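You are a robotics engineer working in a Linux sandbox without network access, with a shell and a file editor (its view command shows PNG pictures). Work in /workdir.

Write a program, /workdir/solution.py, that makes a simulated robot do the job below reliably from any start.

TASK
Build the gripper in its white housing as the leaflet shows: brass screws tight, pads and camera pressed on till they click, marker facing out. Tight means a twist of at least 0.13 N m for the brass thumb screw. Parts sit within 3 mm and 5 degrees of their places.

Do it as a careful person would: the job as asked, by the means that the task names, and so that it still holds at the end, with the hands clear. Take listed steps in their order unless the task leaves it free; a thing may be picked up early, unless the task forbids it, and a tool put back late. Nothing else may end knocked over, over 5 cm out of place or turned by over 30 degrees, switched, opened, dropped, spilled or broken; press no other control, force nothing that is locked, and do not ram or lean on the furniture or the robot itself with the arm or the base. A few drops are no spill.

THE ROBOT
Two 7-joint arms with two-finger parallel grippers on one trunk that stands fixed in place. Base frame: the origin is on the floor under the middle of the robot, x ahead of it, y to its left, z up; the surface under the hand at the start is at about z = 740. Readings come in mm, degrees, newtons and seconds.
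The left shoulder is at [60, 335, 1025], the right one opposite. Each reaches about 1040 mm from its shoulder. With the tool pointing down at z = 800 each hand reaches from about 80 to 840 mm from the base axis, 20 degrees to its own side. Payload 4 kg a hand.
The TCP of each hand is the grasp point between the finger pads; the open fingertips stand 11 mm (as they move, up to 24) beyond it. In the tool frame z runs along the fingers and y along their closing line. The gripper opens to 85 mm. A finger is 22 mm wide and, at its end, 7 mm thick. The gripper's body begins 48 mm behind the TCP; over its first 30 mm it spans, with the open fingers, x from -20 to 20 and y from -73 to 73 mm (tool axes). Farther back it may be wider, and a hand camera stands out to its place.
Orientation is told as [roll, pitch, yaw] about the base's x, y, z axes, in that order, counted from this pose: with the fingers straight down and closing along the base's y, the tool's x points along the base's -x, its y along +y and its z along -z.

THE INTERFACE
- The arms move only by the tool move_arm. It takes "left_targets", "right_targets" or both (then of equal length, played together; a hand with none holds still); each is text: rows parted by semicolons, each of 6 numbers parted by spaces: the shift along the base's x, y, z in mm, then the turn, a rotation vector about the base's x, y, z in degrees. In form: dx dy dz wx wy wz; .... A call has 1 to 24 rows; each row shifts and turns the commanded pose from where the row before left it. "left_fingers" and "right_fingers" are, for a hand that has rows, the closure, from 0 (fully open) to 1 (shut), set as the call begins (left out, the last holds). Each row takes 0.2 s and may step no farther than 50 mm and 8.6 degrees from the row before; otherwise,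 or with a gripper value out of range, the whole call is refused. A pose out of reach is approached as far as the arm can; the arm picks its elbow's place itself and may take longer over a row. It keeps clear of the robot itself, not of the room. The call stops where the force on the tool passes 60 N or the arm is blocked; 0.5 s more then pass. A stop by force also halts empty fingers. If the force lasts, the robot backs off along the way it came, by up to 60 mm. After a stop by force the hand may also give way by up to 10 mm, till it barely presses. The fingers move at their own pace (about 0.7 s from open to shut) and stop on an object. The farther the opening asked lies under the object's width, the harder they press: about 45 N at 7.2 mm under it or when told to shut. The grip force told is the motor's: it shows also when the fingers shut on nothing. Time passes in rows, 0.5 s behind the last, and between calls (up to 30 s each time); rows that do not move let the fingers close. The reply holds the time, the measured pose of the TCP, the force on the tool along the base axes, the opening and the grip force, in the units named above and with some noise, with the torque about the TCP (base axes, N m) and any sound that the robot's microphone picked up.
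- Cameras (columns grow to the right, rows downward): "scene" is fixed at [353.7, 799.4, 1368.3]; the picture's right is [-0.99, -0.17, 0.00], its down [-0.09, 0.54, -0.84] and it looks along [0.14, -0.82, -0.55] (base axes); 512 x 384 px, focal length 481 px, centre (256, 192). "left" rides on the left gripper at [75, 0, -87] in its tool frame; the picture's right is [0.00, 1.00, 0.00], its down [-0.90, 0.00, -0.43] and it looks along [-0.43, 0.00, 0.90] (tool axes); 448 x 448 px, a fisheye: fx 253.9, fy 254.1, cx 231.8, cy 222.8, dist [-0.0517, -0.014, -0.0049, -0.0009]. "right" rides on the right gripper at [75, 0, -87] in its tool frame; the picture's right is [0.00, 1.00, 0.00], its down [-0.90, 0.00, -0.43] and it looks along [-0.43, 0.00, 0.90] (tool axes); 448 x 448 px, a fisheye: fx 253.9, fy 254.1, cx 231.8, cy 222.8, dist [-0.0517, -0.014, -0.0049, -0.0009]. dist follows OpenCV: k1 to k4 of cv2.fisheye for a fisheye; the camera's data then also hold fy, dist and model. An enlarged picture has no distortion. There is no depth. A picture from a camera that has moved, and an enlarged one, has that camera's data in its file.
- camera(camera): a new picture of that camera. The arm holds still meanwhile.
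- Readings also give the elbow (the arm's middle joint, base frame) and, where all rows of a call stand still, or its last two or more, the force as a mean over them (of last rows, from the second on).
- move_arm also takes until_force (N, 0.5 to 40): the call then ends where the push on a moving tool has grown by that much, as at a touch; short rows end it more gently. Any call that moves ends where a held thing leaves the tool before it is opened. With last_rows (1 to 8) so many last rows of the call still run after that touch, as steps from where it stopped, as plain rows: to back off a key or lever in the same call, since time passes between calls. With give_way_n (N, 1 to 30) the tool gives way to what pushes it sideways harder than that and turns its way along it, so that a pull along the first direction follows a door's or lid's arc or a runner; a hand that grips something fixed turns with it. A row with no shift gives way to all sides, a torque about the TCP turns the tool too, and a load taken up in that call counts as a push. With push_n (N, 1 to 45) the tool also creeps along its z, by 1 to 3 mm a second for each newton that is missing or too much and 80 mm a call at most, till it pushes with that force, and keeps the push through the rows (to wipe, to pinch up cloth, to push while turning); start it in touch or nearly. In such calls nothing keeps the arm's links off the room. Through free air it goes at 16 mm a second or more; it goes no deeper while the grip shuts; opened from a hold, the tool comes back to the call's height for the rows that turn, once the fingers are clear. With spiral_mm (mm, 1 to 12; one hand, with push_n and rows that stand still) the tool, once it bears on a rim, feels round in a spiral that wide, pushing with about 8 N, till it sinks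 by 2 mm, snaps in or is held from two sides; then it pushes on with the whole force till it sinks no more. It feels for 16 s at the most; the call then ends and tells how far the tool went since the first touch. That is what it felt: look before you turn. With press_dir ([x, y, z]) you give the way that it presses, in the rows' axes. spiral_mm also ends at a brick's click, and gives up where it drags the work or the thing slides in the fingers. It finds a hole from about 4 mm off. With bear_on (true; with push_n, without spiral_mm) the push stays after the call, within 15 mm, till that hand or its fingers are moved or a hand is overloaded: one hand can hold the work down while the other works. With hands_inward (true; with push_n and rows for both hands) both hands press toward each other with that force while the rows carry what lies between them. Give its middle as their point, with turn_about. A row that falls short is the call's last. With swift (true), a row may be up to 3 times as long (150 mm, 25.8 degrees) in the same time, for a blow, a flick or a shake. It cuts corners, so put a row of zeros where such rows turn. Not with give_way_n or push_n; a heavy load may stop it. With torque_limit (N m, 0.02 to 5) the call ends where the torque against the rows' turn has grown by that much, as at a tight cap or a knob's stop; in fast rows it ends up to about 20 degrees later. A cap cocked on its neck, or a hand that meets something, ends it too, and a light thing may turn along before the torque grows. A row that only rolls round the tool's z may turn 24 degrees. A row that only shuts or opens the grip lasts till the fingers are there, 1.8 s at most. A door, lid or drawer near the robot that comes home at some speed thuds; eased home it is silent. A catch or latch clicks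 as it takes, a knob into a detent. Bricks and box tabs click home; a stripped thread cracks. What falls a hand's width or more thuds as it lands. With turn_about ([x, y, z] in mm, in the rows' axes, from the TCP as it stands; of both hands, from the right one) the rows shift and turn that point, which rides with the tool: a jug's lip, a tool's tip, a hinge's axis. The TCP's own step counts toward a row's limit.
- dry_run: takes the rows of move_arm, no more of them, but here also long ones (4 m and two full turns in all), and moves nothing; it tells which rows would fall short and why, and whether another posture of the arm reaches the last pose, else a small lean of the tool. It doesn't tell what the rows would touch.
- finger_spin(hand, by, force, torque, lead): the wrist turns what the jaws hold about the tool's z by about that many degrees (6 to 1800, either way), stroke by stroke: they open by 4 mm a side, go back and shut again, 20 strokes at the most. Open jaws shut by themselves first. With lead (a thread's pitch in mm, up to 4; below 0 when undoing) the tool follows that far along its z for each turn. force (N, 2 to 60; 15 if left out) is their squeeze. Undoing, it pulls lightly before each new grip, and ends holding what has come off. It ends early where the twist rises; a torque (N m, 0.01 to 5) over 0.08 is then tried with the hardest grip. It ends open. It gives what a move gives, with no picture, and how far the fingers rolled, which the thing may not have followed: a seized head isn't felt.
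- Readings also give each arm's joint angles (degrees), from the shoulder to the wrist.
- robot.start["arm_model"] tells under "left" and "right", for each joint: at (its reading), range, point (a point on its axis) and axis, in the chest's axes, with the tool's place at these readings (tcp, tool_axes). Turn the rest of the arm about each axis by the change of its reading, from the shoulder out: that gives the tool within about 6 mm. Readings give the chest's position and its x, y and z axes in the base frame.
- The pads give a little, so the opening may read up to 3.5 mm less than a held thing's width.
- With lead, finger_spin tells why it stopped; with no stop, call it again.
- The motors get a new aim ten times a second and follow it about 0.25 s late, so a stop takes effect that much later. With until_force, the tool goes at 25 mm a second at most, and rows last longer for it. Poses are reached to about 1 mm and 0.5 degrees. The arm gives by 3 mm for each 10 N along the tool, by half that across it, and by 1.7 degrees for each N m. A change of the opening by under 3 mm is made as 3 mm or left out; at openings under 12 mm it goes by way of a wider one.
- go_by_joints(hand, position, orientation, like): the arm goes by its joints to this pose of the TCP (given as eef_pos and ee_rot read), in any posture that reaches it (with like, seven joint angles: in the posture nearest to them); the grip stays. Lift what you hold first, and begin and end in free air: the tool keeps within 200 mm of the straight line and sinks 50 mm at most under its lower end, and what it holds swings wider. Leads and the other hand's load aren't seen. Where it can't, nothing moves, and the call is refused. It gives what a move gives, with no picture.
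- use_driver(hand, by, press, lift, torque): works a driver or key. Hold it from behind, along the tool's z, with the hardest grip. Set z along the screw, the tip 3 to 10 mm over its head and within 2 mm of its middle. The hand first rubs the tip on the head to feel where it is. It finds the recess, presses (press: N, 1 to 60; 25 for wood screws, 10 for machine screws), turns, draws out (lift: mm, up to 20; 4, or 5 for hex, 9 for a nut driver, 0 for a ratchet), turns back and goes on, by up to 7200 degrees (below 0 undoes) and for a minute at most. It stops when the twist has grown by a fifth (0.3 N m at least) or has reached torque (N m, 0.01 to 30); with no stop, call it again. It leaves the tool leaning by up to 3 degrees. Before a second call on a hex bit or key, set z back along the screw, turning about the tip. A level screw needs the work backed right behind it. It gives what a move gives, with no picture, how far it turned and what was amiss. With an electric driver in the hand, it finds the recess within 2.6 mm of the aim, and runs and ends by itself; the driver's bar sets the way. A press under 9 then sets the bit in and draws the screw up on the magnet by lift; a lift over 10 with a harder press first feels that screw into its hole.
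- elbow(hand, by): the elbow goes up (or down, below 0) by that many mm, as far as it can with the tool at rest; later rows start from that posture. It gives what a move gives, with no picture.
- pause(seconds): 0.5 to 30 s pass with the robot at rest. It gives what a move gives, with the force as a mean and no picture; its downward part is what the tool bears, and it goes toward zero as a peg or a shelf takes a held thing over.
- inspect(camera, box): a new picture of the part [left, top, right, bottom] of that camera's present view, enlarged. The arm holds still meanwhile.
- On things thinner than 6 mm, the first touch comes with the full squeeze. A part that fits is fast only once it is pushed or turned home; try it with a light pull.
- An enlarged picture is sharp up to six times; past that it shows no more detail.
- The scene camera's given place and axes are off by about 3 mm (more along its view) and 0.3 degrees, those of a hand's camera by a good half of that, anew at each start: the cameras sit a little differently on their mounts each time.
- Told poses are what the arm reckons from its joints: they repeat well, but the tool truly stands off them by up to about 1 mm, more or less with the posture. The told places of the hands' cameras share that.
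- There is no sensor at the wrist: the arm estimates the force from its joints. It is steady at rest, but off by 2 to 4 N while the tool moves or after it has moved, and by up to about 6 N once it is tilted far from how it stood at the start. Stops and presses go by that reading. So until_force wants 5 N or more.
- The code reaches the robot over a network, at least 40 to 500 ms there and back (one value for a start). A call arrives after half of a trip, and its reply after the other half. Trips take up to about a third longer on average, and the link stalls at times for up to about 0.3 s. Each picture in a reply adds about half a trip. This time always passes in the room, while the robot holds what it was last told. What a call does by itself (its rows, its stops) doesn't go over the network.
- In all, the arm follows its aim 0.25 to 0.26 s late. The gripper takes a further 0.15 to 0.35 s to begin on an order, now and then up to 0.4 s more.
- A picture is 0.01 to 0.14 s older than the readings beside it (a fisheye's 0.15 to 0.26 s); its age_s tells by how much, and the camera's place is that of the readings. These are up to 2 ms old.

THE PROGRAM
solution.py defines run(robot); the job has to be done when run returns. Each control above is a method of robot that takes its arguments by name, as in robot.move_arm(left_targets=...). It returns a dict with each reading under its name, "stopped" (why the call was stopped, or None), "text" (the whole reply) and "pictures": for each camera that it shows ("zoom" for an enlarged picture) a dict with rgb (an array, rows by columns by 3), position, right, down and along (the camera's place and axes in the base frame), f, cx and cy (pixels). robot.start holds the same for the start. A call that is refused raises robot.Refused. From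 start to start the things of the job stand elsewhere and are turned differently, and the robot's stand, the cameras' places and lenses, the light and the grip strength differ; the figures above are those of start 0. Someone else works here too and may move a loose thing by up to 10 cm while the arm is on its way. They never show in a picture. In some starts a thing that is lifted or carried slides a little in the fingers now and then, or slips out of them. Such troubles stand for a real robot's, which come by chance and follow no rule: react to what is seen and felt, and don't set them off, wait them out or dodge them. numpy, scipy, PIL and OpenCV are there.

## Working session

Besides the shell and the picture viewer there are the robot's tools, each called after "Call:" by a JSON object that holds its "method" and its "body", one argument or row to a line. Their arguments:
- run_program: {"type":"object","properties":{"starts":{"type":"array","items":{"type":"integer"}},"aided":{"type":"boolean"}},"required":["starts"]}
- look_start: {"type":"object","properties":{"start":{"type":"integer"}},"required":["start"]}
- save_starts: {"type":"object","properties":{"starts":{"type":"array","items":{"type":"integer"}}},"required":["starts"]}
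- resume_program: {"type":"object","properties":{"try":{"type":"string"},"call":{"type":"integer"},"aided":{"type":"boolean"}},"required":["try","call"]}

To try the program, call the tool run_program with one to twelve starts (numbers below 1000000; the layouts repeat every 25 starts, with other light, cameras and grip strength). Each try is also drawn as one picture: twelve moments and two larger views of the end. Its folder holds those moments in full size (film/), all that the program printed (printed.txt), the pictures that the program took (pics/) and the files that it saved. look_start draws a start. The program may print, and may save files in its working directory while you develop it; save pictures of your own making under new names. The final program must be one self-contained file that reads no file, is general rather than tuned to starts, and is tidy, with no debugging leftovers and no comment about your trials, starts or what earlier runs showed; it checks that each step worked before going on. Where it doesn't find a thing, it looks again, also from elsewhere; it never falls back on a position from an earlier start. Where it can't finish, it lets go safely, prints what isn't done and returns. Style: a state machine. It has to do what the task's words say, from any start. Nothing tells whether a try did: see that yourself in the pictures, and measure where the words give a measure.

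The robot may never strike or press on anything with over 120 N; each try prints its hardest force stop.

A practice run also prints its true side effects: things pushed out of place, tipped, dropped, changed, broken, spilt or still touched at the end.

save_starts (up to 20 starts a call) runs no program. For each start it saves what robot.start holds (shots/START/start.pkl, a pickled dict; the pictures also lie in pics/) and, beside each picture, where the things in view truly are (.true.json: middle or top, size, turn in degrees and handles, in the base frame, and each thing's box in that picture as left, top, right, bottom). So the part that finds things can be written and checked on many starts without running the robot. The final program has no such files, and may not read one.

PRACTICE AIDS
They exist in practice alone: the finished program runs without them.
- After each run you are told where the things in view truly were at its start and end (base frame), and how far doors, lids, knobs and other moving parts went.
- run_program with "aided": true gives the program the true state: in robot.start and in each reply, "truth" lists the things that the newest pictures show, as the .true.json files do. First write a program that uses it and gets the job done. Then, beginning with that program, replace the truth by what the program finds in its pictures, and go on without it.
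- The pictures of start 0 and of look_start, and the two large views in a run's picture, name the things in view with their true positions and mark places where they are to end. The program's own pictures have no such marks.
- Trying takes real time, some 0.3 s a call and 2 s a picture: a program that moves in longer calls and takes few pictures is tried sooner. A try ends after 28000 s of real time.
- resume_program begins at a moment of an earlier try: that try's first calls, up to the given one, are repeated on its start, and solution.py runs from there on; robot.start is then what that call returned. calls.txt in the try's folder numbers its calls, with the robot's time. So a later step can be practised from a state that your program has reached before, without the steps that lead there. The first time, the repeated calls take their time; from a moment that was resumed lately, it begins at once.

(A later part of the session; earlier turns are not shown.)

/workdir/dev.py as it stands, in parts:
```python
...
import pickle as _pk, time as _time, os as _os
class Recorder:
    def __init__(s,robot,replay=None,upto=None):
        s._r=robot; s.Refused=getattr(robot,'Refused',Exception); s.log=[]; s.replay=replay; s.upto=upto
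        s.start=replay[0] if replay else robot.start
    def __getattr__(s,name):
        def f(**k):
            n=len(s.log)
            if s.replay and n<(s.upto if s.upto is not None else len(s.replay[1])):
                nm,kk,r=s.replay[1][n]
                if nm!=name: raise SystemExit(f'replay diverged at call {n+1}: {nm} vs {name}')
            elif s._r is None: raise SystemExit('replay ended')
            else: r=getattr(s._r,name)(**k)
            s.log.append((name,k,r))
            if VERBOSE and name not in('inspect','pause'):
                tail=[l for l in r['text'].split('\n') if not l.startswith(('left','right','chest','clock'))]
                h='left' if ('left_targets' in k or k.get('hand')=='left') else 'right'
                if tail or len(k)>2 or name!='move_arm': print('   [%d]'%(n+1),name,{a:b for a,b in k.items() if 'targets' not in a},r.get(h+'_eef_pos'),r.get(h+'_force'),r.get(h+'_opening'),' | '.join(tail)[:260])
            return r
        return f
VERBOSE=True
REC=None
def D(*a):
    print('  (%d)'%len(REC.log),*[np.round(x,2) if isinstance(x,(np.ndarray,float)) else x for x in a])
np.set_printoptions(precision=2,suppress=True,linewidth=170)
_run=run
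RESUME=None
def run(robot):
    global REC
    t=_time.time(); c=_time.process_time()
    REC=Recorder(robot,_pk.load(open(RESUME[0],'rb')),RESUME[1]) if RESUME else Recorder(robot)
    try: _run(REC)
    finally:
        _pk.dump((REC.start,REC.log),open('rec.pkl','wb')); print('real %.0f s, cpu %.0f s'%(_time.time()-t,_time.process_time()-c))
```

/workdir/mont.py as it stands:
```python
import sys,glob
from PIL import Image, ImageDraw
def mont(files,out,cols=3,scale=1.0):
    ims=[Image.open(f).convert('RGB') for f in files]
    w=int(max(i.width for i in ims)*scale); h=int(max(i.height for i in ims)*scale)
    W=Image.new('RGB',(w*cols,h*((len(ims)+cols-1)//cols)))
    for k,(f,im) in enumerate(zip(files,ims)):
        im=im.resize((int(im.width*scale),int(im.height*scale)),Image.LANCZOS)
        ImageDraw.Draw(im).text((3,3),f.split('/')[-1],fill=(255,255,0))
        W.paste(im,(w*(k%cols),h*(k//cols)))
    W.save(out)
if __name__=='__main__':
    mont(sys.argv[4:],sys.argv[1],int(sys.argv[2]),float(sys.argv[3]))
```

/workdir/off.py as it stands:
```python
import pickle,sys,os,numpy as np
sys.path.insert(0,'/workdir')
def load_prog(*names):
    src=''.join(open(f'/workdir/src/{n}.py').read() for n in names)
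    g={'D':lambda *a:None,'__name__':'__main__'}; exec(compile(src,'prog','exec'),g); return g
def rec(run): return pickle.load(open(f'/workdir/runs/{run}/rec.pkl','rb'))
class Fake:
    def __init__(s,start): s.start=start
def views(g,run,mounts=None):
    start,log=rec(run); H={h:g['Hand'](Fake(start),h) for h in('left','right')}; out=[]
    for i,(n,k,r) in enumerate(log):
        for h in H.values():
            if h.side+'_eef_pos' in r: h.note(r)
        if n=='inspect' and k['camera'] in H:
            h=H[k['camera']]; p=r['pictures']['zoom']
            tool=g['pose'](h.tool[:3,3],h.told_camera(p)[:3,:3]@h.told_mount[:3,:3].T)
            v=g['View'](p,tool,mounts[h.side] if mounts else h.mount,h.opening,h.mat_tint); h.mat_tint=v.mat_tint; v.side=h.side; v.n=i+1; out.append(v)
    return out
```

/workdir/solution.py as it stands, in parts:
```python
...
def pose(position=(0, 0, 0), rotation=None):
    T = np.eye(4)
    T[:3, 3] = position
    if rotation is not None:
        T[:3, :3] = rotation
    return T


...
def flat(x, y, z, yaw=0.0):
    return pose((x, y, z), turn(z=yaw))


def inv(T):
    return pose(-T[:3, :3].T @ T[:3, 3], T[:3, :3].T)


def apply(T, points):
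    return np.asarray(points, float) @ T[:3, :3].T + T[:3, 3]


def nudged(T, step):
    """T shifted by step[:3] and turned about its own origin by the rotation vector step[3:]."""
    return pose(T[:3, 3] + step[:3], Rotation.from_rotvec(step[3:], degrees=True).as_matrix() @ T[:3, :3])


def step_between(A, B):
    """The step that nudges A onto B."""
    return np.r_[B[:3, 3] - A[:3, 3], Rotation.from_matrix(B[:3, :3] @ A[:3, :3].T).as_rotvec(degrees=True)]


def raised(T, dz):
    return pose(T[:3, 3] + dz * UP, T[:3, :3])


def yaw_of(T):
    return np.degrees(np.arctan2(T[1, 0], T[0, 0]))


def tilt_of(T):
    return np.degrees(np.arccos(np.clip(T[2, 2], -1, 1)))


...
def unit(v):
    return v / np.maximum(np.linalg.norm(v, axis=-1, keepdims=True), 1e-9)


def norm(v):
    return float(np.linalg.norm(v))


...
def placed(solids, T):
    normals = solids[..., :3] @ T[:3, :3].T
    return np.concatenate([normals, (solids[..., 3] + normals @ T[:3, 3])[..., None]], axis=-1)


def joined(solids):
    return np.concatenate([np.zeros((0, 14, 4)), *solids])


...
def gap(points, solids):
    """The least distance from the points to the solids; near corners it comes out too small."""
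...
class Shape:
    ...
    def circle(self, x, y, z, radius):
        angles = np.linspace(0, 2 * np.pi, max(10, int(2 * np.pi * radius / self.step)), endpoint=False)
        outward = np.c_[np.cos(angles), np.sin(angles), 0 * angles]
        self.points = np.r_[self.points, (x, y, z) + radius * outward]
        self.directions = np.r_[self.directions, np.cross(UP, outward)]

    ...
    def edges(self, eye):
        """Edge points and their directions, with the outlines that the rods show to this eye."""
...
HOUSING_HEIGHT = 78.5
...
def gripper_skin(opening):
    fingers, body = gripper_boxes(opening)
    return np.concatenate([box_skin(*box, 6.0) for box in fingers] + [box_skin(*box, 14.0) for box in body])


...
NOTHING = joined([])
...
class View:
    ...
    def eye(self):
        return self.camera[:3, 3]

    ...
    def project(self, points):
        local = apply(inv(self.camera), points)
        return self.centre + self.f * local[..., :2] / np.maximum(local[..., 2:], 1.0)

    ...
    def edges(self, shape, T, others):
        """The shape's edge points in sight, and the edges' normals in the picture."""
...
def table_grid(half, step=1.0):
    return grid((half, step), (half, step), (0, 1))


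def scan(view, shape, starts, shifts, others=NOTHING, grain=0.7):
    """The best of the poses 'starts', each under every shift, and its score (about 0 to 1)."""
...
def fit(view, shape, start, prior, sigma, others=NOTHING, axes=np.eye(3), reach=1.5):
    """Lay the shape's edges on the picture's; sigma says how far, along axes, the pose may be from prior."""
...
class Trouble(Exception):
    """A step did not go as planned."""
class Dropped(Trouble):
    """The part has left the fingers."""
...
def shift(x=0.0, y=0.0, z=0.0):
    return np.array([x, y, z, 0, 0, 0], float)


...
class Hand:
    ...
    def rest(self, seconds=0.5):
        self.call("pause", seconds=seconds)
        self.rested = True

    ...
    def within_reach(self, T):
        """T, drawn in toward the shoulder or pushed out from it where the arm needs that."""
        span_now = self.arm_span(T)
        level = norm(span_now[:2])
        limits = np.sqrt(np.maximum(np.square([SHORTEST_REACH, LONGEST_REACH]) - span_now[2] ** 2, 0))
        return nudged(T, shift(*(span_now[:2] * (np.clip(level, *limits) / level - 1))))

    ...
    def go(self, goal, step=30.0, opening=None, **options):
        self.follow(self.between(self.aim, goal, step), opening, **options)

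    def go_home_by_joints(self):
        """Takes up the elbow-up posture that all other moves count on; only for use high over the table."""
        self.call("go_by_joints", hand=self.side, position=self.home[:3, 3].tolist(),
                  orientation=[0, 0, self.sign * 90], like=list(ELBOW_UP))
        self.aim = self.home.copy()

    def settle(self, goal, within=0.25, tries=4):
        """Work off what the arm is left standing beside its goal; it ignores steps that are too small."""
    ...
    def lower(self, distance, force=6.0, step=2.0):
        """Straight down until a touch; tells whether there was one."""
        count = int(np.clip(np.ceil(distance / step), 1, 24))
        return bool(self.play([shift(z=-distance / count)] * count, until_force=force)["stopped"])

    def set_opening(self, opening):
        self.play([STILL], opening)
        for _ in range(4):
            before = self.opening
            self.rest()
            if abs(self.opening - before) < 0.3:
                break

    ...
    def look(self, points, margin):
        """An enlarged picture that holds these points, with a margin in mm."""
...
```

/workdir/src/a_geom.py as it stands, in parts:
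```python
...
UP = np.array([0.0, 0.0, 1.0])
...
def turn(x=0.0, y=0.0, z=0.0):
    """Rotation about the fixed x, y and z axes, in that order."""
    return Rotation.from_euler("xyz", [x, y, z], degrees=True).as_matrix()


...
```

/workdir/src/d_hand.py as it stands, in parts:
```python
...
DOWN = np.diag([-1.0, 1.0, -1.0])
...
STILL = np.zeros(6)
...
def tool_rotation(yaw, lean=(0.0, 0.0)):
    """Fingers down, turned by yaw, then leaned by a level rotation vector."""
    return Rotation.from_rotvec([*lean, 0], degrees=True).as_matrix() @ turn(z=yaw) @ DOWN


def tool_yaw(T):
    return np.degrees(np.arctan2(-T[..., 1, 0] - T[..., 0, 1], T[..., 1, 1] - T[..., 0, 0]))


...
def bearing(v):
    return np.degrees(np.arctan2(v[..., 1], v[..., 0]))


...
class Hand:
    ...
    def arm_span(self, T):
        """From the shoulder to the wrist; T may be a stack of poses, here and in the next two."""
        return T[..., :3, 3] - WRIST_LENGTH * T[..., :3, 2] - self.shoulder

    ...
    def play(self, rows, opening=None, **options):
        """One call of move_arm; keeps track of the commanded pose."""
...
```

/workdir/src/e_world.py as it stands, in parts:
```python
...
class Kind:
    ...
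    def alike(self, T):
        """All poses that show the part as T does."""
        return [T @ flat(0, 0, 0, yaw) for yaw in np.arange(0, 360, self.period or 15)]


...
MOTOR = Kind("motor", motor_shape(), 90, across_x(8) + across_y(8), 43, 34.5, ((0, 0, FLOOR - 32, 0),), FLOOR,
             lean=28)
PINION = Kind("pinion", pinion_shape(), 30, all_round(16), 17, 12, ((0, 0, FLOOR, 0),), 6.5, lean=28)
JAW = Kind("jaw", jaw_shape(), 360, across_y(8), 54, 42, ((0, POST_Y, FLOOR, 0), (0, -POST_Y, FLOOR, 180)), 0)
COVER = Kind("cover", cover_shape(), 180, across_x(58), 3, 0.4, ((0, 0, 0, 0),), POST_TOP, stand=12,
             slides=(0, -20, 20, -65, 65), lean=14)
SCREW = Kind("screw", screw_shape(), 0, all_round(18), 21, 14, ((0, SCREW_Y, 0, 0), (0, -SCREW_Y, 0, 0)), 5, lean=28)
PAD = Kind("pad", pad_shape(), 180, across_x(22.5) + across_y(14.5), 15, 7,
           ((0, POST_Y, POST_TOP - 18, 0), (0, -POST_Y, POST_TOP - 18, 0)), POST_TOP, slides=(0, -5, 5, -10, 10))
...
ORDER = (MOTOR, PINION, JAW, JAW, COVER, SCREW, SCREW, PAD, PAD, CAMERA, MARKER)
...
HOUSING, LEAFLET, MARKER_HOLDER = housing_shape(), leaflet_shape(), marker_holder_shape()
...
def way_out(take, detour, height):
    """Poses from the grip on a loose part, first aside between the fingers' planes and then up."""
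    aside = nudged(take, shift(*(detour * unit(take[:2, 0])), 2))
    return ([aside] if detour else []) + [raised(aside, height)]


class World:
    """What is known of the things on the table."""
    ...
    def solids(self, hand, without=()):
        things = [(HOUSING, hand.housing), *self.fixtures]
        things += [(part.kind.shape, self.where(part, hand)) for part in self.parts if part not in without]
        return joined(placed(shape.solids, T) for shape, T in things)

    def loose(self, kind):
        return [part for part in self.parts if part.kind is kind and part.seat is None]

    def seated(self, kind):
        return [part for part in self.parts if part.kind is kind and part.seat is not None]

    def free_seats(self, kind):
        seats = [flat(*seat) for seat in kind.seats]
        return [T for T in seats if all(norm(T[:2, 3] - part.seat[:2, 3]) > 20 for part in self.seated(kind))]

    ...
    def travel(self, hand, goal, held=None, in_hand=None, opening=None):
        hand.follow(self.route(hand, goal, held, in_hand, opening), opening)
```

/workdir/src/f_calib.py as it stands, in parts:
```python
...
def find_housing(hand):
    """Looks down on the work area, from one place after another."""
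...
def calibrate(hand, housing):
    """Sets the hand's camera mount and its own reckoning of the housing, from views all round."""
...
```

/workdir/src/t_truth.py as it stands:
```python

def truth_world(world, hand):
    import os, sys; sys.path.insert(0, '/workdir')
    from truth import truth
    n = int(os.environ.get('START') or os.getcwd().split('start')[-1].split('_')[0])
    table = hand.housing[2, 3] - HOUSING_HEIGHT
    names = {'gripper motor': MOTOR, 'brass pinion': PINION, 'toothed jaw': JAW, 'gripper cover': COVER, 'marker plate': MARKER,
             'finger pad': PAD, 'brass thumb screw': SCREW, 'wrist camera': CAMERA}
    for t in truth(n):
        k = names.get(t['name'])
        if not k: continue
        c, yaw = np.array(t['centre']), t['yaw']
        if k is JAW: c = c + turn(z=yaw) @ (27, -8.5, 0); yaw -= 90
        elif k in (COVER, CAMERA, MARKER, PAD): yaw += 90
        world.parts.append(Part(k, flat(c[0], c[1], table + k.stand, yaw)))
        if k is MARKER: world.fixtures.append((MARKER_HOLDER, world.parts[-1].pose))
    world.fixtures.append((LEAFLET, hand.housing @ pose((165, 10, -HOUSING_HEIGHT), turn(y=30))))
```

```bash
cd /workdir && cat > src/h_job.py <<'E'
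# ----------------------------------------------------------------------------------------------
# The job, as a state machine: each state is a method that returns the next state.
# ----------------------------------------------------------------------------------------------

ON_TABLE = (3, 3, 0.15, 0.05, 0.05, 5)
ANCHORS = {PINION: MOTOR, SCREW: COVER, PAD: JAW}


def corners(shape, T):
    return apply(T, list(itertools.product(*zip(shape.skin.min(axis=0), shape.skin.max(axis=0)))))


def yawed(T, angles):
    return [T @ flat(0, 0, 0, angle) for angle in angles]


class Job:
    def __init__(self, robot):
        self.hands = [Hand(robot, "right"), Hand(robot, "left")]
        self.world = World()
        self.part = self.plan = self.in_hand = None

    def run(self):
        state = self.prepare
        while state:
            D('STATE', state.__name__, self.part.kind.name if self.part else '')
            state = state()

    def prepare(self):
        for hand in self.hands:
            hand.go_home_by_joints()
        housing = find_housing(self.hands[0])
        for hand in self.hands:
            calibrate(hand, housing)
            hand.go(hand.home, 45.0)
        return self.survey

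    def survey(self):
        truth_world(self.world, self.hands[0])
        return self.choose

    def choose(self):
        """The next part by the leaflet, and the hand and the grip for it."""
        done = sum(part.fast for part in self.world.parts)
        if done == len(ORDER):
            return self.finish
        kind = ORDER[done]
        seats = [T for seat in self.world.free_seats(kind) for T in kind.alike(seat)]
        plans = [(self.world.plan(part, self.hands, seats), part) for part in self.world.loose(kind)]
        self.plan, self.part = min(((plan, part) for plan, part in plans if plan), key=lambda pair: pair[0].cost)
        D('plan', self.plan.hand.side, self.plan.cost, self.plan.detour, self.plan.seat[:3, 3], yaw_of(self.plan.seat), self.plan.grip[:3, 3], tool_yaw(self.plan.grip), 180 - tilt_of(self.plan.grip))
        return self.approach

    def take_turn(self, hand):
        for other in self.hands:
            if other is not hand and norm(step_between(other.aim, other.home)) > 10:
                self.world.travel(other, other.home)

    def approach(self):
        """Looks at the part from close by."""
        hand, part, plan = self.plan.hand, self.part, self.plan
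        self.take_turn(hand)
        solids = self.world.solids(hand)
        take = part.pose @ plan.grip
        for height in range(50, 150, 10):
            lookout = hand.within_reach(nudged(take, shift(*(-35 * unit(take[:2, 0])), height)))
            if gap(apply(lookout, gripper_skin(round(plan.open_to_take))), solids) > 12:
                break
        self.world.travel(hand, lookout, opening=plan.open_to_take)
        view = hand.look(corners(part.kind.shape, part.pose), 12)
        others = self.world.solids(hand, without=[part])
        start = raised(part.pose, hand.housing[2, 3] - HOUSING_HEIGHT + part.kind.stand - part.pose[2, 3])
        score, T = scan(view, part.kind.shape, yawed(start, range(-9, 10, 3)), table_grid(6, 0.5), others, grain=0.4)
        found = fit(view, part.kind.shape, T, T, ON_TABLE, others, reach=1.0)
        D('close look', score, found.support, found.count, found.colour, step_between(part.pose, found.pose))
        SHOW(view, [(part.kind.shape, found.pose)], others)
        part.pose = found.pose
        return self.grasp

    def grasp(self):
        hand, part, plan = self.plan.hand, self.part, self.plan
        kind = part.kind
        take = part.pose @ plan.grip
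        *aside, above = way_out(take, plan.detour, kind.height - kind.tip_z + 6)
        self.world.travel(hand, above)
        for goal in aside + [take]:
            hand.go(goal, 4.0, until_force=7)
        hand.settle(take, within=0.5)
        hand.set_opening(0)
        if abs(hand.opening - plan.width + 1.5) > 3:
            raise Trouble(f"the {kind.name} is not in the fingers")
        view = hand.look(corners(kind.shape, part.pose), 4)
        others = self.world.solids(hand, without=[part])
        found = fit(view, kind.shape, part.pose, part.pose, (1, 1, 0.15, 0.3, 0.3, 2), others, reach=1.2)
        self.in_hand = inv(view.tool) @ found.pose
        D('gripped', hand.opening, found.support, found.count, step_between(part.pose, found.pose), 'vs plan', step_between(inv(plan.grip), self.in_hand))
        SHOW(view, [(kind.shape, found.pose)], others)
        return self.carry

    def tool_for(self, T, height=None):
        """The tool pose that puts the held part at T, or straight above it, in the housing's frame."""
        T = T if height is None else raised(T, height - T[2, 3])
        return self.housing @ T @ inv(self.in_hand)

    def carry(self):
        hand, part, plan = self.plan.hand, self.part, self.plan
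        self.housing = hand.housing
        for goal in way_out(hand.aim, plan.detour, 22):
            hand.go(goal, 6.0)
        self.world.travel(hand, self.tool_for(plan.seat, max(part.kind.mouth, 0) + 18), part, self.in_hand)
        return self.align

    def align(self):
        hand, part, plan = self.plan.hand, self.part, self.plan
        kind = part.kind
        if hand.opening < plan.width - 5:
            raise Dropped(f"the {kind.name} has slipped out")
        hand.rest()
        held = hand.tool @ self.in_hand
        view = hand.look(corners(kind.shape, held), 4)
        held = view.tool @ self.in_hand
        found = fit(view, kind.shape, held, held, (1, 0.3, 1, 0.3, 2, 0.5), axes=view.tool[:3, :3], reach=1.0)
        D('in hand', found.support, found.count, step_between(self.in_hand, inv(view.tool) @ found.pose))
        SHOW(view, [(kind.shape, found.pose)])
        mouth = apply(hand.housing, (*plan.seat[:2, 3], min(kind.mouth, 0) if kind is not PAD else kind.mouth))
        view = hand.look(mouth, 45)
        load = placed(kind.shape.solids, held)
        anchor = min(self.world.seated(ANCHORS.get(kind)), key=lambda other: norm(other.seat[:2, 3] - plan.seat[:2, 3]), default=None)
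        shape, seat = (anchor.kind.shape, anchor.seat) if anchor else (HOUSING, np.eye(4))
        others = joined([load, self.world.solids(hand, without=[anchor or HOUSING])])
        T = hand.housing @ seat
        found = fit(view, shape, T, T, (0.7, 0.7, 0.1, 0.03, 0.03, 0.2), others, reach=1.2)
        D('anchor', found.support, found.count, step_between(T, found.pose))
        SHOW(view, [(shape, found.pose)], others)
        self.housing = found.pose @ inv(seat)
        return self.insert

    def height(self):
        """Of the held part's origin, in the housing's frame."""
        return (inv(self.housing) @ self.plan.hand.tool @ self.in_hand)[2, 3]

    def offset(self):
        return step_between(self.plan.seat, inv(self.housing) @ self.plan.hand.tool @ self.in_hand)

    def insert(self):
        hand, part, plan = self.plan.hand, self.part, self.plan
        kind = part.kind
        over = self.tool_for(plan.seat, kind.mouth + 2)
        hand.go(over, 5.0)
        hand.settle(over)
        touched = hand.lower(self.height() - plan.seat[2, 3] + 3)
        D('lowered', touched, self.offset(), hand.force)
        HOOK(self)
        return self.release

    def release(self):
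        hand, part, plan = self.plan.hand, self.part, self.plan
        hand.set_opening(plan.open_to_leave)
        part.seat, part.fast = plan.seat, True
        hand.go(hand.within_reach(raised(hand.aim, part.kind.height - part.kind.tip_z + 15)), 8.0)
        return self.check

    def check(self):
        hand, part, plan = self.plan.hand, self.part, self.plan
        T = hand.housing @ part.seat
        lookout = hand.within_reach(nudged(hand.aim, shift(*(-25 * unit(hand.aim[:2, 0])), 20)))
        self.world.travel(hand, lookout)
        view = hand.look(corners(part.kind.shape, T), 12)
        others = self.world.solids(hand, without=[part])
        found = fit(view, part.kind.shape, T, T, (1, 1, 1, 0.5, 0.5, 3), others, reach=1.5)
        D('seated', found.support, found.count, step_between(T, found.pose))
        SHOW(view, [(part.kind.shape, found.pose)], others)
        return self.choose

    def finish(self):
        for hand in self.hands:
            self.world.travel(hand, hand.home)


def run(robot):
    Job(robot).run()

E
python3 - <<'E'
p='/workdir/src/e_world.py'; s=open(p).read()
s=s.replace("things = [(HOUSING, hand.housing), *self.fixtures]","things = [thing for thing in [(HOUSING, hand.housing), *self.fixtures] if thing[0] not in without]")
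open(p,'w').write(s)
p='/workdir/dev.py'; s=open(p).read()
s=s.replace("np.set_printoptions","""def SHOW(view,things,others=None):
    im=cv2.resize(view.rgb,None,fx=2,fy=2,interpolation=cv2.INTER_CUBIC)
    for shape,T in things:
        pts,_=view.edges(shape,T,NOTHING if others is None else others)
        for u,v in view.project(apply(T,pts))*2+0.5: cv2.circle(im,(int(u*8),int(v*8)),10,(255,0,255),-1,cv2.LINE_AA,3)
    _os.makedirs('ov',exist_ok=True); cv2.imwrite('ov/%03d.jpg'%len(REC.log),im[...,::-1])
def HOOK(job): pass
np.set_printoptions""",1)
s=s.replace("print('  (%d)'%len(REC.log),*[","if not(RESUME and len(REC.log)<RESUME[1]): print('(%d)'%len(REC.log),*[")
s=s.replace("if VERBOSE and name not in('inspect','pause'):","if VERBOSE and name not in('inspect','pause','go_by_joints') and not(RESUME and n<RESUME[1]):")
s=s.replace("if tail or len(k)>2 or name!='move_arm':","if tail or name!='move_arm':")
s=s.replace("    try: _run(REC)\n","    try: _run(REC)\n    except Stop: print('STOP')\n")
s=s.replace("class Recorder:","class Stop(BaseException): pass\nclass Recorder:")
open(p,'w').write(s)
E
cat > mk.sh <<'E'
#!/bin/bash
# dev build: mk.sh [extra.py]
cd /workdir; cat src/[a-h]_*.py src/t_truth.py dev.py $1 > solution.py; python3 -m py_compile solution.py
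E
chmod +x mk.sh; cat > x.py <<'E'
_ch=Job.choose
def choose(self):
    if sum(p.fast for p in self.world.parts)>=5: raise Stop()
    return _ch(self)
Job.choose=choose
E
./mk.sh x.py
```

```text
(no output)
```

Call:
{"method": "run_program", "body": {
  "starts": [7]
}}

```text
start 7: the program ran to its end; ended at 337 s after 200 calls; force stops 0; side effects: none; picture: runs/011_start7/film.png
truly, at the start (base frame, mm): gripper motor middle [691.0, 102.0, 764.0], turned 80.0 degrees; brass pinion middle [708.0, -61.0, 750.0], turned 146.0 degrees; toothed jaw middle [559.0, 191.0, 773.0], turned 171.0 degrees; toothed jaw middle [479.0, 161.0, 773.0], turned 106.0 degrees; gripper cover middle [679.0, -194.0, 754.0], turned -83.0 degrees; marker plate middle [535.0, 4.0, 774.0], turned -93.0 degrees; finger pad middle [462.0, -26.0, 751.0], turned 65.0 degrees; finger pad middle [388.0, -66.0, 751.0], turned 65.0 degrees; brass thumb screw middle [480.0, -275.0, 753.0], turned 178.0 degrees; brass thumb screw middle [415.0, -272.0, 753.0], turned -13.0 degrees; wrist camera middle [673.0, 194.0, 753.0], turned 69.0 degrees; cover screw holder middle [585.0, -200.0, 747.0], turned -90.0 degrees; white home button middle [505.0, 355.0, 747.0], turned -90.0 degrees; cover rest middle [679.0, -194.0, 746.0], turned -83.0 degrees; marker tile middle [575.0, 385.0, 747.0], turned -78.0 degrees; black grip button middle [505.0, 415.0, 747.0], turned -90.0 degrees
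truly, at the end (base frame, mm): gripper motor middle [615.0, -20.0, 800.0], turned 0.0 degrees; brass pinion middle [615.0, -20.0, 818.0], turned -178.0 degrees; toothed jaw middle [623.0, -29.0, 841.0], turned -91.0 degrees; toothed jaw middle [607.0, -11.0, 841.0], turned 91.0 degrees; gripper cover middle [615.0, -20.0, 821.0], turned -90.0 degrees; marker plate middle [535.0, 4.0, 774.0], turned -93.0 degrees; finger pad middle [462.0, -26.0, 751.0], turned 65.0 degrees; finger pad middle [388.0, -66.0, 751.0], turned 65.0 degrees; brass thumb screw middle [480.0, -275.0, 753.0], turned 178.0 degrees; brass thumb screw middle [415.0, -272.0, 753.0], turned -13.0 degrees; wrist camera middle [673.0, 194.0, 753.0], turned 69.0 degrees; marker plate holder middle [535.0, 4.0, 747.0], turned -93.0 degrees; cover screw holder middle [585.0, -200.0, 747.0], turned -90.0 degrees; cover rest middle [679.0, -194.0, 746.0], turned -83.0 degrees; gripper leaflet middle [895.0, 27.0, 873.0], turned -90.0 degrees; green run button middle [505.0, 475.0, 747.0], turned -90.0 degrees
]
(131) settle [-0.02  0.09 -0.71 -0.01  0.18  0.17]
(132) lowered False [ 0.28 -0.41 -0.09 -0.09 -0.08 -0.17] [0.4 1.  5.4]
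(132) STATE release jaw
(135) STATE check jaw
(138) seated 0.87 171 [ 0.17 -0.02  0.13  0.09 -0.32  0.16]
(138) STATE choose jaw
(138) plan left 1.16 -0.0 [  0.  -36.  -10.5] 180.0 [ 0.77  0.   66.52] -0.0 3.5
(138) STATE approach jaw
(141) close look 1.1 0.93 162 1.0 [-0.07  0.59 -1.72  0.03  0.04 -0.41]
(141) STATE grasp jaw
(144) settle [-0.64  0.82  0.27  0.03  0.04  0.29]
(146) settle [-0.44 -0.38  0.67  0.03  0.04 -0.21]
(148) settle [ 0.06 -0.38 -0.23  0.03  0.04 -0.21]
(151) gripped 8.1 0.96 159 [ 0.18 -0.14  0.01 -0.31 -0.07  0.  ] vs plan [ 0.44 -0.16  0.15 -0.03  0.28  0.18]
(151) STATE carry jaw
(154) STATE align jaw
(156) in hand 0.89 161 [-0.15  0.02  0.39 -0.05  0.04 -0.15]
(157) anchor 0.65 118 [ 0.07 -0.38 -0.01  0.   -0.01 -0.11]
(157) STATE insert jaw
(159) settle [-0.75 -0.1   0.69  0.28  0.14  0.07]
(161) settle [-0.05  0.1  -0.21 -0.22 -0.06  0.04]
(162) lowered False [ 0.17 -0.06 -0.39  0.22 -0.04 -0.04] [-0.4  2.1  4.1]
(162) STATE release jaw
(165) STATE check jaw
(168) seated 0.85 189 [ 0.55 -0.36  0.11 -0.08 -0.25 -0.06]
(168) STATE choose jaw
(168) plan right 0.74 -0.0 [0. 0. 0.] 0.0 [ 0.    0.   19.48] -90.0 0.0
(168) STATE approach cover
(172) close look 0.97 0.97 243 0.94 [ 1.43 -0.33  0.    0.    0.    0.09]
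(172) STATE grasp cover
(175) settle [ 1.13  0.07  0.25 -0.02  0.2   0.19]
(177) settle [ 0.23 -0.53 -0.25  0.14 -0.28 -0.31]
(179) settle [-0.47  0.67  0.25 -0.02  0.2   0.19]
(181) settle [ 0.23 -0.33 -0.65 -0.01  0.1  -0.21]
(184) gripped 58.1 0.89 193 [-0.07 -0.22 -0.09  0.01 -0.   -0.  ] vs plan [-0.59  0.04  0.84  0.13 -0.04  0.28]
(184) STATE carry cover
(186) STATE align cover
(188) in hand 0.91 193 [ 0.01 -0.01 -0.01 -0.05  0.05 -0.02]
(189) anchor 0.57 14 [-0.98 -0.31  0.06 -0.01 -0.   -0.04]
(189) STATE insert cover
(191) settle [ 0.85  0.54  0.24 -0.02  0.14  0.05]
(193) settle [ 0.05  0.24 -0.26  0.09 -0.26  0.05]
   [194] move_arm {'until_force': 6.0} [615.3, -19.9, 849.7] [0.8, -0.7, 2.3] 58.1 stopped in row 22 (right hand): the force on the tool changed by as much as was asked; the commanded pose now lies on the row's line, as far along as the tool got
(194) lowered True [ 0.15 -0.2  10.06 -0.09  0.26 -0.05] [ 0.8 -0.7  2.3]
(194) STATE release cover
(197) STATE check cover
(200) seated 0.82 201 [ 0.04  0.25 -0.04 -0.02 -0.13  0.23]
(200) STATE choose cover
STOP
real 319 s, cpu 7 s
```

```bash
cd /workdir/runs/011_start7 && grep -v STATE printed.txt | head -62 | cut -c1-170; ls ov; cd /workdir; python3 mont.py my/m1.png 5 0.33 runs/011_start7/ov/*.jpg
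```

```text
(8) calib 0.94 325 [617.9  -19.27 821.37] 1.0
(11) calib 0.98 321 [617.73 -21.73 821.05] 0.53
(14) calib 0.92 318 [615.55 -22.29 819.15] 1.37
(17) calib 0.94 325 [617.38 -19.74 821.91] 0.5
(20) calib 0.94 323 [613.53 -18.94 820.52] 0.12
(23) calib 0.95 325 [616.01 -17.55 820.28] 1.03
(23) mount [-2.46 -0.13  1.5   0.05  0.03 -0.03] rms 0.21 housing [616.2  -19.97 819.26] -0.19 0.14
(27) calib 0.93 325 [614.88 -19.31 818.56] 1.22
(30) calib 0.98 321 [615.02 -18.97 818.36] 0.69
(33) calib 0.93 318 [614.54 -19.06 817.04] 1.35
(36) calib 0.93 325 [614.85 -19.38 818.45] 0.6
(39) calib 0.91 323 [614.05 -20.   818.52] 0.28
(42) calib 0.97 325 [614.76 -20.12 818.18] 0.89
(42) mount [ 0.28  0.05  0.81 -0.04 -0.19 -0.02] rms 0.18 housing [614.78 -19.46 817.69] -0.12 0.14
(43) plan left 0.82 0.0 [  0.    0.  -42.5] 0.0 [ 0.    0.   58.39] 90.0 0.0
(46) close look 1.03 0.59 109 0.87 [-0.16 -0.05 -1.93  0.01  0.04  0.27]
(49) settle [-0.82 -2.06 -0.58  0.01  0.04 -0.03]
(51) settle [ 0.38 -0.26  0.02  0.01  0.04 -0.03]
(54) gripped 8.1 0.85 68 [-1.06  0.34 -0.47 -0.1   0.95 -0.03] vs plan [-0.75  0.07  0.35 -0.39 -0.97  0.07]
(58) in hand 0.84 68 [ 0.08  0.03  0.05 -0.01  0.1  -0.2 ]
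(59) anchor 0.67 166 [ 0.12 -0.14 -0.04  0.   -0.02  0.01]
(61) settle [ 0.23 -2.51  0.1   0.09 -0.24 -0.03]
(63) settle [-0.17 -0.11  0.2  -0.01  0.26 -0.04]
(64) lowered False [ 0.15 -0.11 -0.6   0.01 -0.16  0.04] [0.4 1.  2.3]
(70) seated 0.3 92 [ 0.45  0.11  1.68  0.86  0.15 -2.62]
(70) plan right 0.86 0.0 [  0.    0.  -10.5] 180.0 [ 1.04  0.6  36.62] 30.0 3.5
(74) close look 1.02 0.98 120 0.95 [ 1.24 -1.05 -0.15  0.01 -0.02 -0.56]
(77) settle [ 0.83 -0.46  0.33  0.01 -0.02 -0.16]
(79) settle [-0.47  0.64 -0.07  0.01 -0.02 -0.16]
(81) settle [ 0.03 -0.96 -0.07  0.01 -0.02  0.34]
(83) settle [ 0.73  0.54 -0.37  0.01 -0.02 -0.16]
(87) gripped 14.9 0.77 57 [-0.48 -0.14 -0.15  0.03 -0.67  3.18] vs plan [-0.87  0.07 -0.24  0.26  0.61 -2.99]
(91) in hand 0.73 56 [ 0.32  0.03 -0.14 -0.03  0.63 -0.26]
(92) anchor 0.0 0 [0. 0. 0. 0. 0. 0.]
(94) settle [ 0.8  -0.36 -0.21 -0.08  0.14 -0.08]
(96) settle [-0.2  -0.16  0.19  0.06 -0.35 -0.08]
(98) settle [ 0.1   0.14  0.39 -0.08  0.14 -0.08]
(99) lowered False [-0.15 -0.2  -0.89  0.08 -0.14  0.08] [ 0.1 -0.4  4.6]
(105) seated 0.56 120 [-0.02  0.14 -0.29  0.42  1.93  2.61]
(105) plan left 0.15 -0.0 [  0.   36.  -10.5] 0.0 [ 0.    0.   65.89] 180.0 0.0
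(109) close look 0.99 0.96 168 0.9 [ 0.02  0.02 -1.56 -0.   -0.02 -0.21]
(112) settle [-0.37 -0.28  1.   -0.   -0.02  0.19]
(114) settle [-0.47 -0.28 -0.2  -0.   -0.02  0.19]
(116) settle [ 0.83 -0.08 -0.3  -0.   -0.02 -0.31]
(118) settle [-0.77  0.12 -0.2  -0.   -0.02  0.19]
(122) gripped 8.1 0.87 110 [-0.39 -0.1   0.01  0.12 -0.15  0.17] vs plan [ 0.16 -0.12 -0.31 -0.05  0.12  0.17]
(126) in hand 0.91 110 [-0.27  0.11  0.53 -0.25 -0.   -0.13]
(127) anchor 0.75 113 [-0.21  0.29 -0.12 -0.01 -0.01  0.11]
(129) settle [-0.42 -0.41  1.19 -0.01  0.18  0.17]
(131) settle [-0.02  0.09 -0.71 -0.01  0.18  0.17]
(132) lowered False [ 0.28 -0.41 -0.09 -0.09 -0.08 -0.17] [0.4 1.  5.4]
(138) seated 0.87 171 [ 0.17 -0.02  0.13  0.09 -0.32  0.16]
(138) plan left 1.16 -0.0 [  0.  -36.  -10.5] 180.0 [ 0.77  0.   66.52] -0.0 3.5
(141) close look 1.1 0.93 162 1.0 [-0.07  0.59 -1.72  0.03  0.04 -0.41]
(144) settle [-0.64  0.82  0.27  0.03  0.04  0.29]
(146) settle [-0.44 -0.38  0.67  0.03  0.04 -0.21]
(148) settle [ 0.06 -0.38 -0.23  0.03  0.04 -0.21]
(151) gripped 8.1 0.96 159 [ 0.18 -0.14  0.01 -0.31 -0.07  0.  ] vs plan [ 0.44 -0.16  0.15 -0.03  0.28  0.18]
(156) in hand 0.89 161 [-0.15  0.02  0.39 -0.05  0.04 -0.15]
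(157) anchor 0.65 118 [ 0.07 -0.38 -0.01  0.   -0.01 -0.11]
(159) settle [-0.75 -0.1   0.69  0.28  0.14  0.07]
(161) settle [-0.05  0.1  -0.21 -0.22 -0.06  0.04]
046.jpg
054.jpg
058.jpg
059.jpg
070.jpg
074.jpg
087.jpg
091.jpg
092.jpg
105.jpg
109.jpg
122.jpg
126.jpg
127.jpg
138.jpg
141.jpg
151.jpg
156.jpg
157.jpg
168.jpg
172.jpg
184.jpg
188.jpg
189.jpg
200.jpg
```

View /workdir/my/m1.png

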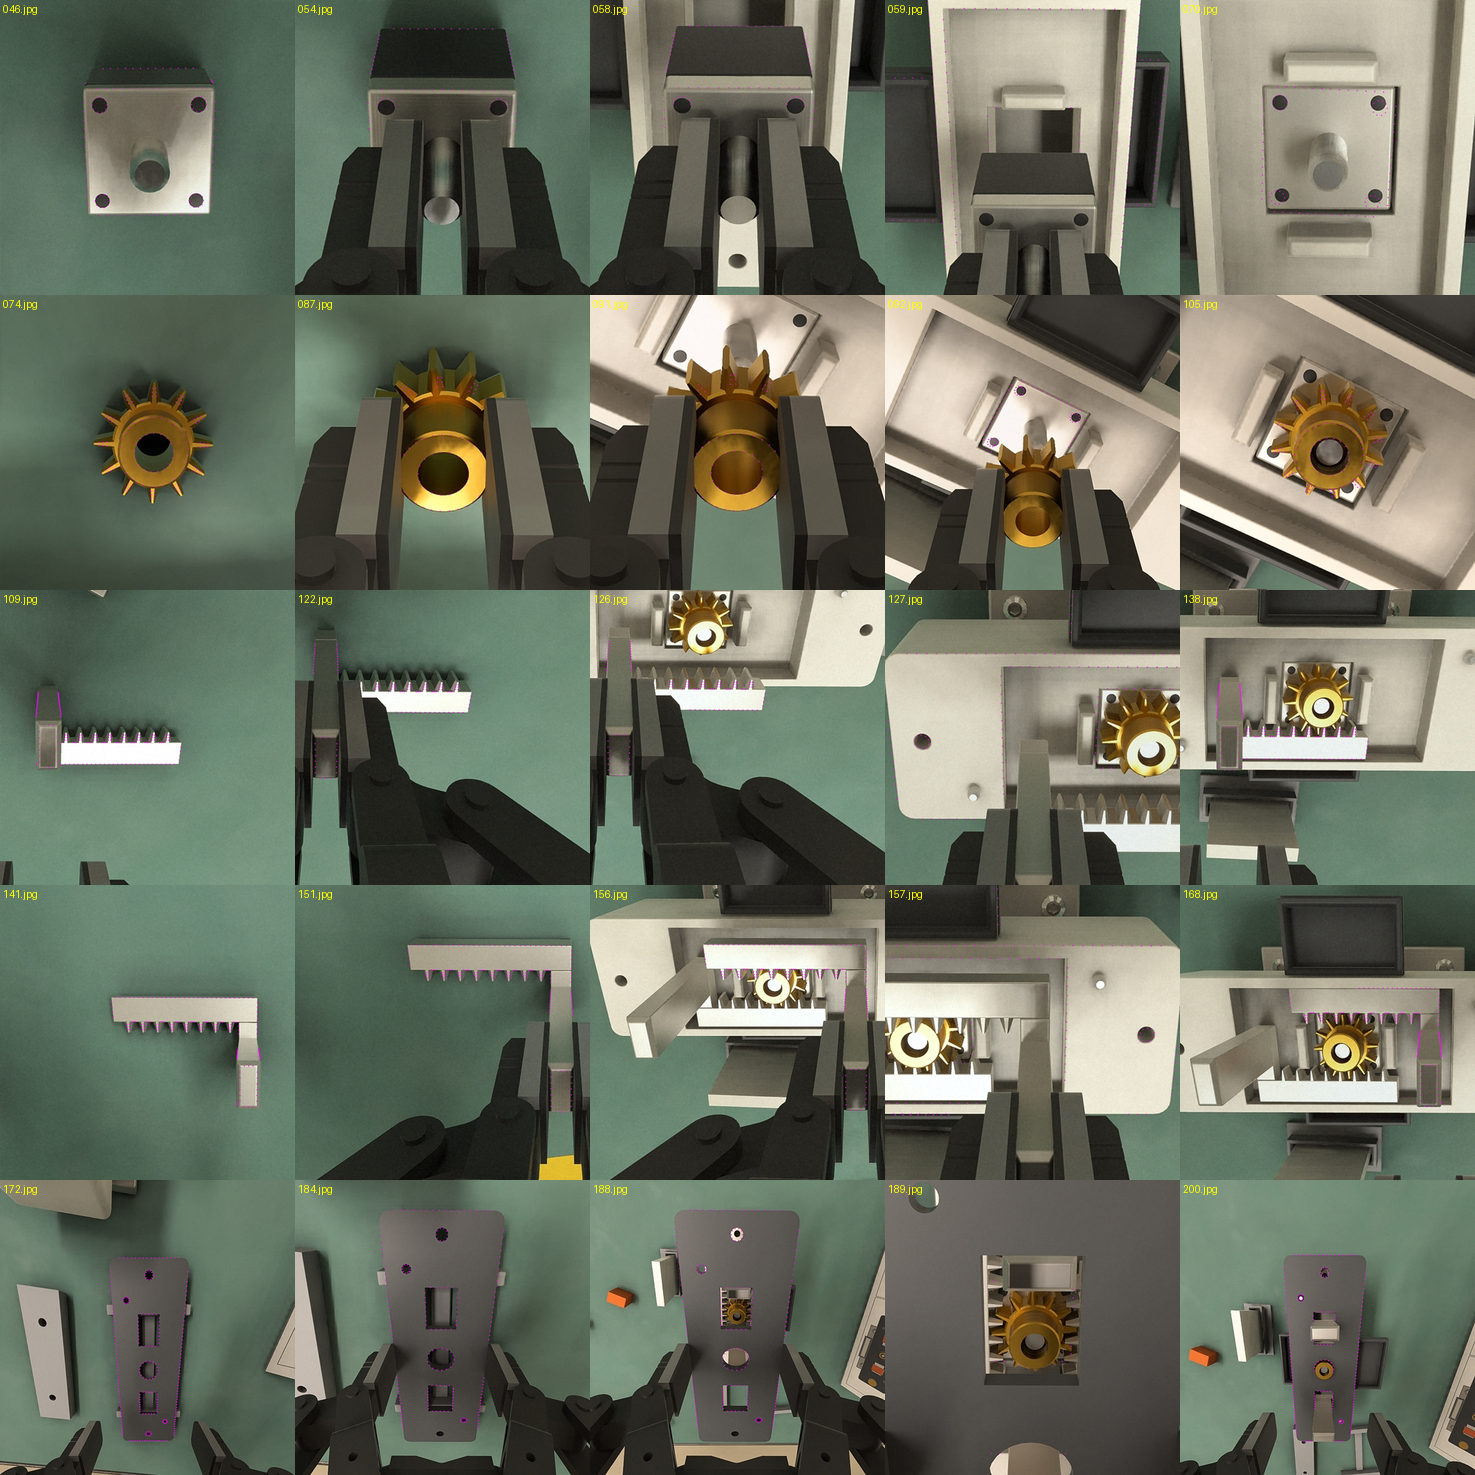

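```bash
cd /workdir && cat > x.py <<'E'
RESUME=('/workdir/runs/011_start7/rec.pkl',200)
VERBOSE=False
_ch=Job.choose
def choose(self):
    if sum(p.fast for p in self.world.parts)<5: return _ch(self)
    h=self.hands[0]; rng=np.random.default_rng(0)
    base=pose((600,-10,930),tool_rotation(-130))
    h.go(base)
    for name,side,rot,still in (('lat2',2.0,0.0,1),('lat2rot',2.0,0.8,1),('lat3rot',3.0,1.2,0)):
        for t in range(3):
            goal=nudged(base,np.r_[rng.normal(size=3)*8,rng.normal(size=3)*(2,2,8)])
            h.go(goal)
            tang=turn(z=bearing(h.arm_span(goal)))[:,1]; rad=turn(z=bearing(h.arm_span(goal)))[:,0]
            w=np.r_[side*tang+(0,0,4),rot*(rad+UP)]
            out=[]; err=np.zeros(6)
            for i in range(4):
                h.play([err+w]+[STILL]*still+[-w,STILL]); h.rest()
                err=step_between(h.tool,goal); out.append('%5.2f %5.2f %5.2f|%4.2f'%(*err[:3],norm(err[3:])))
            h.play([shift(z=-2)]*5); h.rest(); err=step_between(h.tool,raised(goal,-10)); out.append('down %5.2f %5.2f %5.2f|%4.2f'%(*err[:3],norm(err[3:])))
            print(name,'  '.join(out))
    raise Stop()
Job.choose=choose
E
./mk.sh x.py
```

```text
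(no output)
```

Call:
{"method": "resume_program", "body": {
  "try": "011_start7",
  "call": 200
}}

```text
start 7: the program ran to its end; ended at 479 s after 100 calls; force stops 0; side effects: none; picture: runs/012_start7/film.png
truly, at the start (base frame, mm): gripper motor middle [691.0, 102.0, 764.0], turned 80.0 degrees; brass pinion middle [708.0, -61.0, 750.0], turned 146.0 degrees; toothed jaw middle [559.0, 191.0, 773.0], turned 171.0 degrees; toothed jaw middle [479.0, 161.0, 773.0], turned 106.0 degrees; gripper cover middle [679.0, -194.0, 754.0], turned -83.0 degrees; marker plate middle [535.0, 4.0, 774.0], turned -93.0 degrees; finger pad middle [462.0, -26.0, 751.0], turned 65.0 degrees; finger pad middle [388.0, -66.0, 751.0], turned 65.0 degrees; brass thumb screw middle [480.0, -275.0, 753.0], turned 178.0 degrees; brass thumb screw middle [415.0, -272.0, 753.0], turned -13.0 degrees; wrist camera middle [673.0, 194.0, 753.0], turned 69.0 degrees; cover screw holder middle [585.0, -200.0, 747.0], turned -90.0 degrees; white home button middle [505.0, 355.0, 747.0], turned -90.0 degrees; cover rest middle [679.0, -194.0, 746.0], turned -83.0 degrees; marker tile middle [575.0, 385.0, 747.0], turned -78.0 degrees; black grip button middle [505.0, 415.0, 747.0], turned -90.0 degrees
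truly, at the end (base frame, mm): gripper motor middle [615.0, -20.0, 800.0], turned 0.0 degrees; brass pinion middle [615.0, -20.0, 818.0], turned -178.0 degrees; toothed jaw middle [623.0, -29.0, 841.0], turned -91.0 degrees; toothed jaw middle [607.0, -11.0, 841.0], turned 91.0 degrees; gripper cover middle [615.0, -20.0, 821.0], turned -90.0 degrees; marker plate middle [535.0, 4.0, 774.0], turned -93.0 degrees; finger pad middle [462.0, -26.0, 751.0], turned 65.0 degrees; finger pad middle [388.0, -66.0, 751.0], turned 65.0 degrees; brass thumb screw middle [480.0, -275.0, 753.0], turned 178.0 degrees; brass thumb screw middle [415.0, -272.0, 753.0], turned -13.0 degrees; wrist camera middle [673.0, 194.0, 753.0], turned 69.0 degrees; marker plate holder middle [535.0, 4.0, 747.0], turned -93.0 degrees; cover screw holder middle [585.0, -200.0, 747.0], turned -90.0 degrees; cover rest middle [679.0, -194.0, 746.0], turned -83.0 degrees; gripper leaflet middle [895.0, 27.0, 873.0], turned -90.0 degrees; green run button middle [505.0, 475.0, 747.0], turned -90.0 degrees
(200) seated 0.82 201 [ 0.04  0.25 -0.04 -0.02 -0.13  0.23]
(200) STATE choose cover
lat2  1.21 -0.26  1.12|0.50  -0.49  0.54  0.32|0.35   0.61 -0.06 -0.28|0.10  -0.39 -0.16 -0.08|0.10  down -0.49 -0.36  0.32|0.10
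lat2  1.13  0.18  1.37|0.15  -0.47 -0.42 -0.13|0.15  -0.17  0.18 -0.43|0.15   0.13 -0.42  0.37|0.57  down  0.03 -0.02  0.07|0.57
lat2  0.20 -0.25  1.13|0.25   0.40  0.65 -0.07|0.28  -0.10 -0.05  0.43|0.25  -0.10 -0.25 -0.17|0.32  down  0.10 -0.75  0.03|0.32
lat2rot  0.19  0.24  1.07|0.31   0.19 -0.26 -0.03|0.22   0.59  0.04 -0.13|0.18  -1.01 -0.16 -0.13|0.43  down -0.31  0.14  0.27|0.43
lat2rot  0.33 -0.15  1.25|0.31   0.03 -0.05  0.05|0.56  -0.27 -0.25 -0.15|0.51   0.43  0.15  0.05|0.23  down  0.13  0.15 -0.15|0.23
lat2rot  0.72 -0.27  1.13|0.38  -0.78  0.23  0.03|0.26   0.62 -0.17 -0.27|0.38  -0.18 -0.27  0.13|0.35  down -0.08 -0.07 -0.17|0.35
lat3rot  0.57 -0.34  1.37|0.37  -0.23 -0.54 -0.43|0.30  -0.03  0.96  0.37|0.33   0.07 -0.74 -0.23|0.41  down  0.17 -0.04 -0.23|0.41
lat3rot  0.97 -0.25  1.02|0.32  -0.43 -0.25  0.12|0.27  -0.03  0.35 -0.08|0.09   0.27 -0.25 -0.18|0.30  down  0.37 -0.25 -0.18|0.30
lat3rot  0.91 -0.08  1.56|0.62  -0.29 -0.48 -0.94|0.48   0.21  0.12  0.06|0.22  -0.59  0.02  0.46|0.08  down -0.59 -0.38 -0.04|0.08
STOP
real 96 s, cpu 6 s
```

```bash
cd /workdir && python3 - <<'E'
import sys; sys.path.insert(0,'/workdir')
from off import *
g=load_prog('a_geom','b_shapes','c_vision','d_hand'); globals().update({k:v for k,v in g.items() if k[0]!='_'})
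np.set_printoptions(precision=2,suppress=True,linewidth=170,floatmode='fixed')
start,log=rec('012_start7')
aim=None; n=0
for i,(nm,k,r) in enumerate(log[200:]):
    T=pose(r['right_eef_pos'],turn(*r['right_ee_rot'])@DOWN)
    if nm=='move_arm':
        if aim is None: aim=T.copy(); continue
        for row in k['right_targets'].split(';'): aim=nudged(aim,np.array(row.split(),float))
    elif aim is not None:
        n+=1
        if n<21: print(np.array(r['right_eef_pos']),np.array(r['right_ee_rot']),'aim',aim[:3,3],Rotation.from_matrix(aim[:3,:3]@DOWN).as_euler('xyz',degrees=True),'err',step_between(aim,T))
E
```

```text
[599.80 -10.80 934.00] [   1.00    0.80 -126.70] aim [600.01 -10.76 933.52] [   0.91    0.63 -127.00] err [-0.21 -0.04  0.48  0.08 -0.18  0.30]
[601.50 -11.60 934.80] [   0.60    1.10 -127.30] aim [601.21 -11.01 934.65] [   0.62    0.66 -127.41] err [ 0.29 -0.59  0.15  0.36 -0.25  0.11]
[600.40 -11.00 935.40] [   0.70    0.80 -127.20] aim [600.72 -10.47 934.97] [   0.72    0.39 -127.21] err [-0.32 -0.53  0.43  0.34 -0.23  0.01]
[601.40 -10.90 935.20] [   0.70    0.80 -127.20] aim [601.32 -10.53 934.69] [   0.73    0.42 -127.11] err [ 0.08 -0.37  0.51  0.32 -0.20 -0.09]
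[601.50 -10.70 924.80] [   0.70    0.80 -127.20] aim [601.32 -10.53 924.69] [   0.73    0.42 -127.11] err [ 0.18 -0.17  0.11  0.32 -0.20 -0.09]
[609.30  -2.60 923.00] [   2.60   -1.00 -129.70] aim [609.43  -2.12 922.77] [   2.78   -1.35 -129.60] err [-0.13 -0.48  0.23  0.38 -0.09 -0.10]
[610.90  -2.00 924.50] [   2.60   -1.00 -129.70] aim [610.57  -1.95 924.14] [   2.76   -1.49 -129.60] err [ 0.33 -0.05  0.36  0.48 -0.20 -0.10]
[610.60  -2.60 924.80] [   2.60   -1.00 -129.70] aim [610.10  -2.37 924.01] [   2.73   -1.64 -129.59] err [ 0.50 -0.23  0.79  0.58 -0.30 -0.11]
[610.30  -2.00 924.00] [   2.70   -1.70 -129.70] aim [609.93  -2.19 923.58] [   2.71   -1.78 -129.59] err [ 0.37  0.19  0.42  0.07 -0.04 -0.11]
[610.40  -2.40 914.30] [   2.70   -1.70 -129.70] aim [609.93  -2.19 913.58] [   2.71   -1.78 -129.59] err [ 0.47 -0.21  0.72  0.07 -0.04 -0.11]
[581.20 -11.50 918.90] [   1.70   -0.40 -132.30] aim [580.40 -11.45 918.43] [   1.98   -0.59 -132.44] err [ 0.80 -0.05  0.47  0.33  0.08  0.14]
[581.00 -12.40 920.10] [   1.80   -0.30 -132.80] aim [580.60 -11.70 919.56] [   2.07   -0.57 -132.68] err [ 0.40 -0.70  0.54  0.38  0.01 -0.12]
[581.50 -11.70 919.60] [   1.80   -0.30 -132.30] aim [581.00 -11.05 919.50] [   2.05   -0.65 -132.42] err [ 0.50 -0.65  0.10  0.43 -0.05  0.11]
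[581.50 -11.50 920.20] [   2.10   -0.40 -132.60] aim [580.90 -11.10 919.93] [   2.03   -0.74 -132.65] err [ 0.60 -0.40  0.27  0.20 -0.28  0.05]
[581.30 -11.00 910.00] [   2.10   -0.40 -132.60] aim [580.90 -11.10 909.93] [   2.03   -0.74 -132.65] err [ 0.40  0.10  0.07  0.20 -0.28  0.05]
[603.10  -1.90 927.90] [  -0.60    3.00 -126.90] aim [602.29  -1.36 927.37] [  -0.46    2.77 -127.10] err [ 0.81 -0.54  0.53  0.27 -0.03  0.21]
[603.10  -1.40 929.00] [  -0.60    2.90 -127.40] aim [602.49  -1.12 928.44] [  -0.53    2.73 -127.41] err [ 0.61 -0.28  0.56  0.18 -0.04  0.01]
[602.70  -1.70 929.10] [  -0.60    3.10 -127.30] aim [602.68  -1.38 928.41] [  -0.59    2.80 -127.21] err [ 0.02 -0.32  0.69  0.24 -0.18 -0.09]
[604.30  -1.50 929.10] [  -0.60    3.10 -126.80] aim [603.27  -1.34 928.29] [  -0.66    2.66 -127.11] err [ 1.03 -0.16  0.81  0.31 -0.31  0.31]
[603.60  -1.80 918.70] [  -0.60    3.10 -126.80] aim [603.27  -1.34 918.29] [  -0.66    2.66 -127.11] err [ 0.33 -0.46  0.41  0.31 -0.31  0.31]
```

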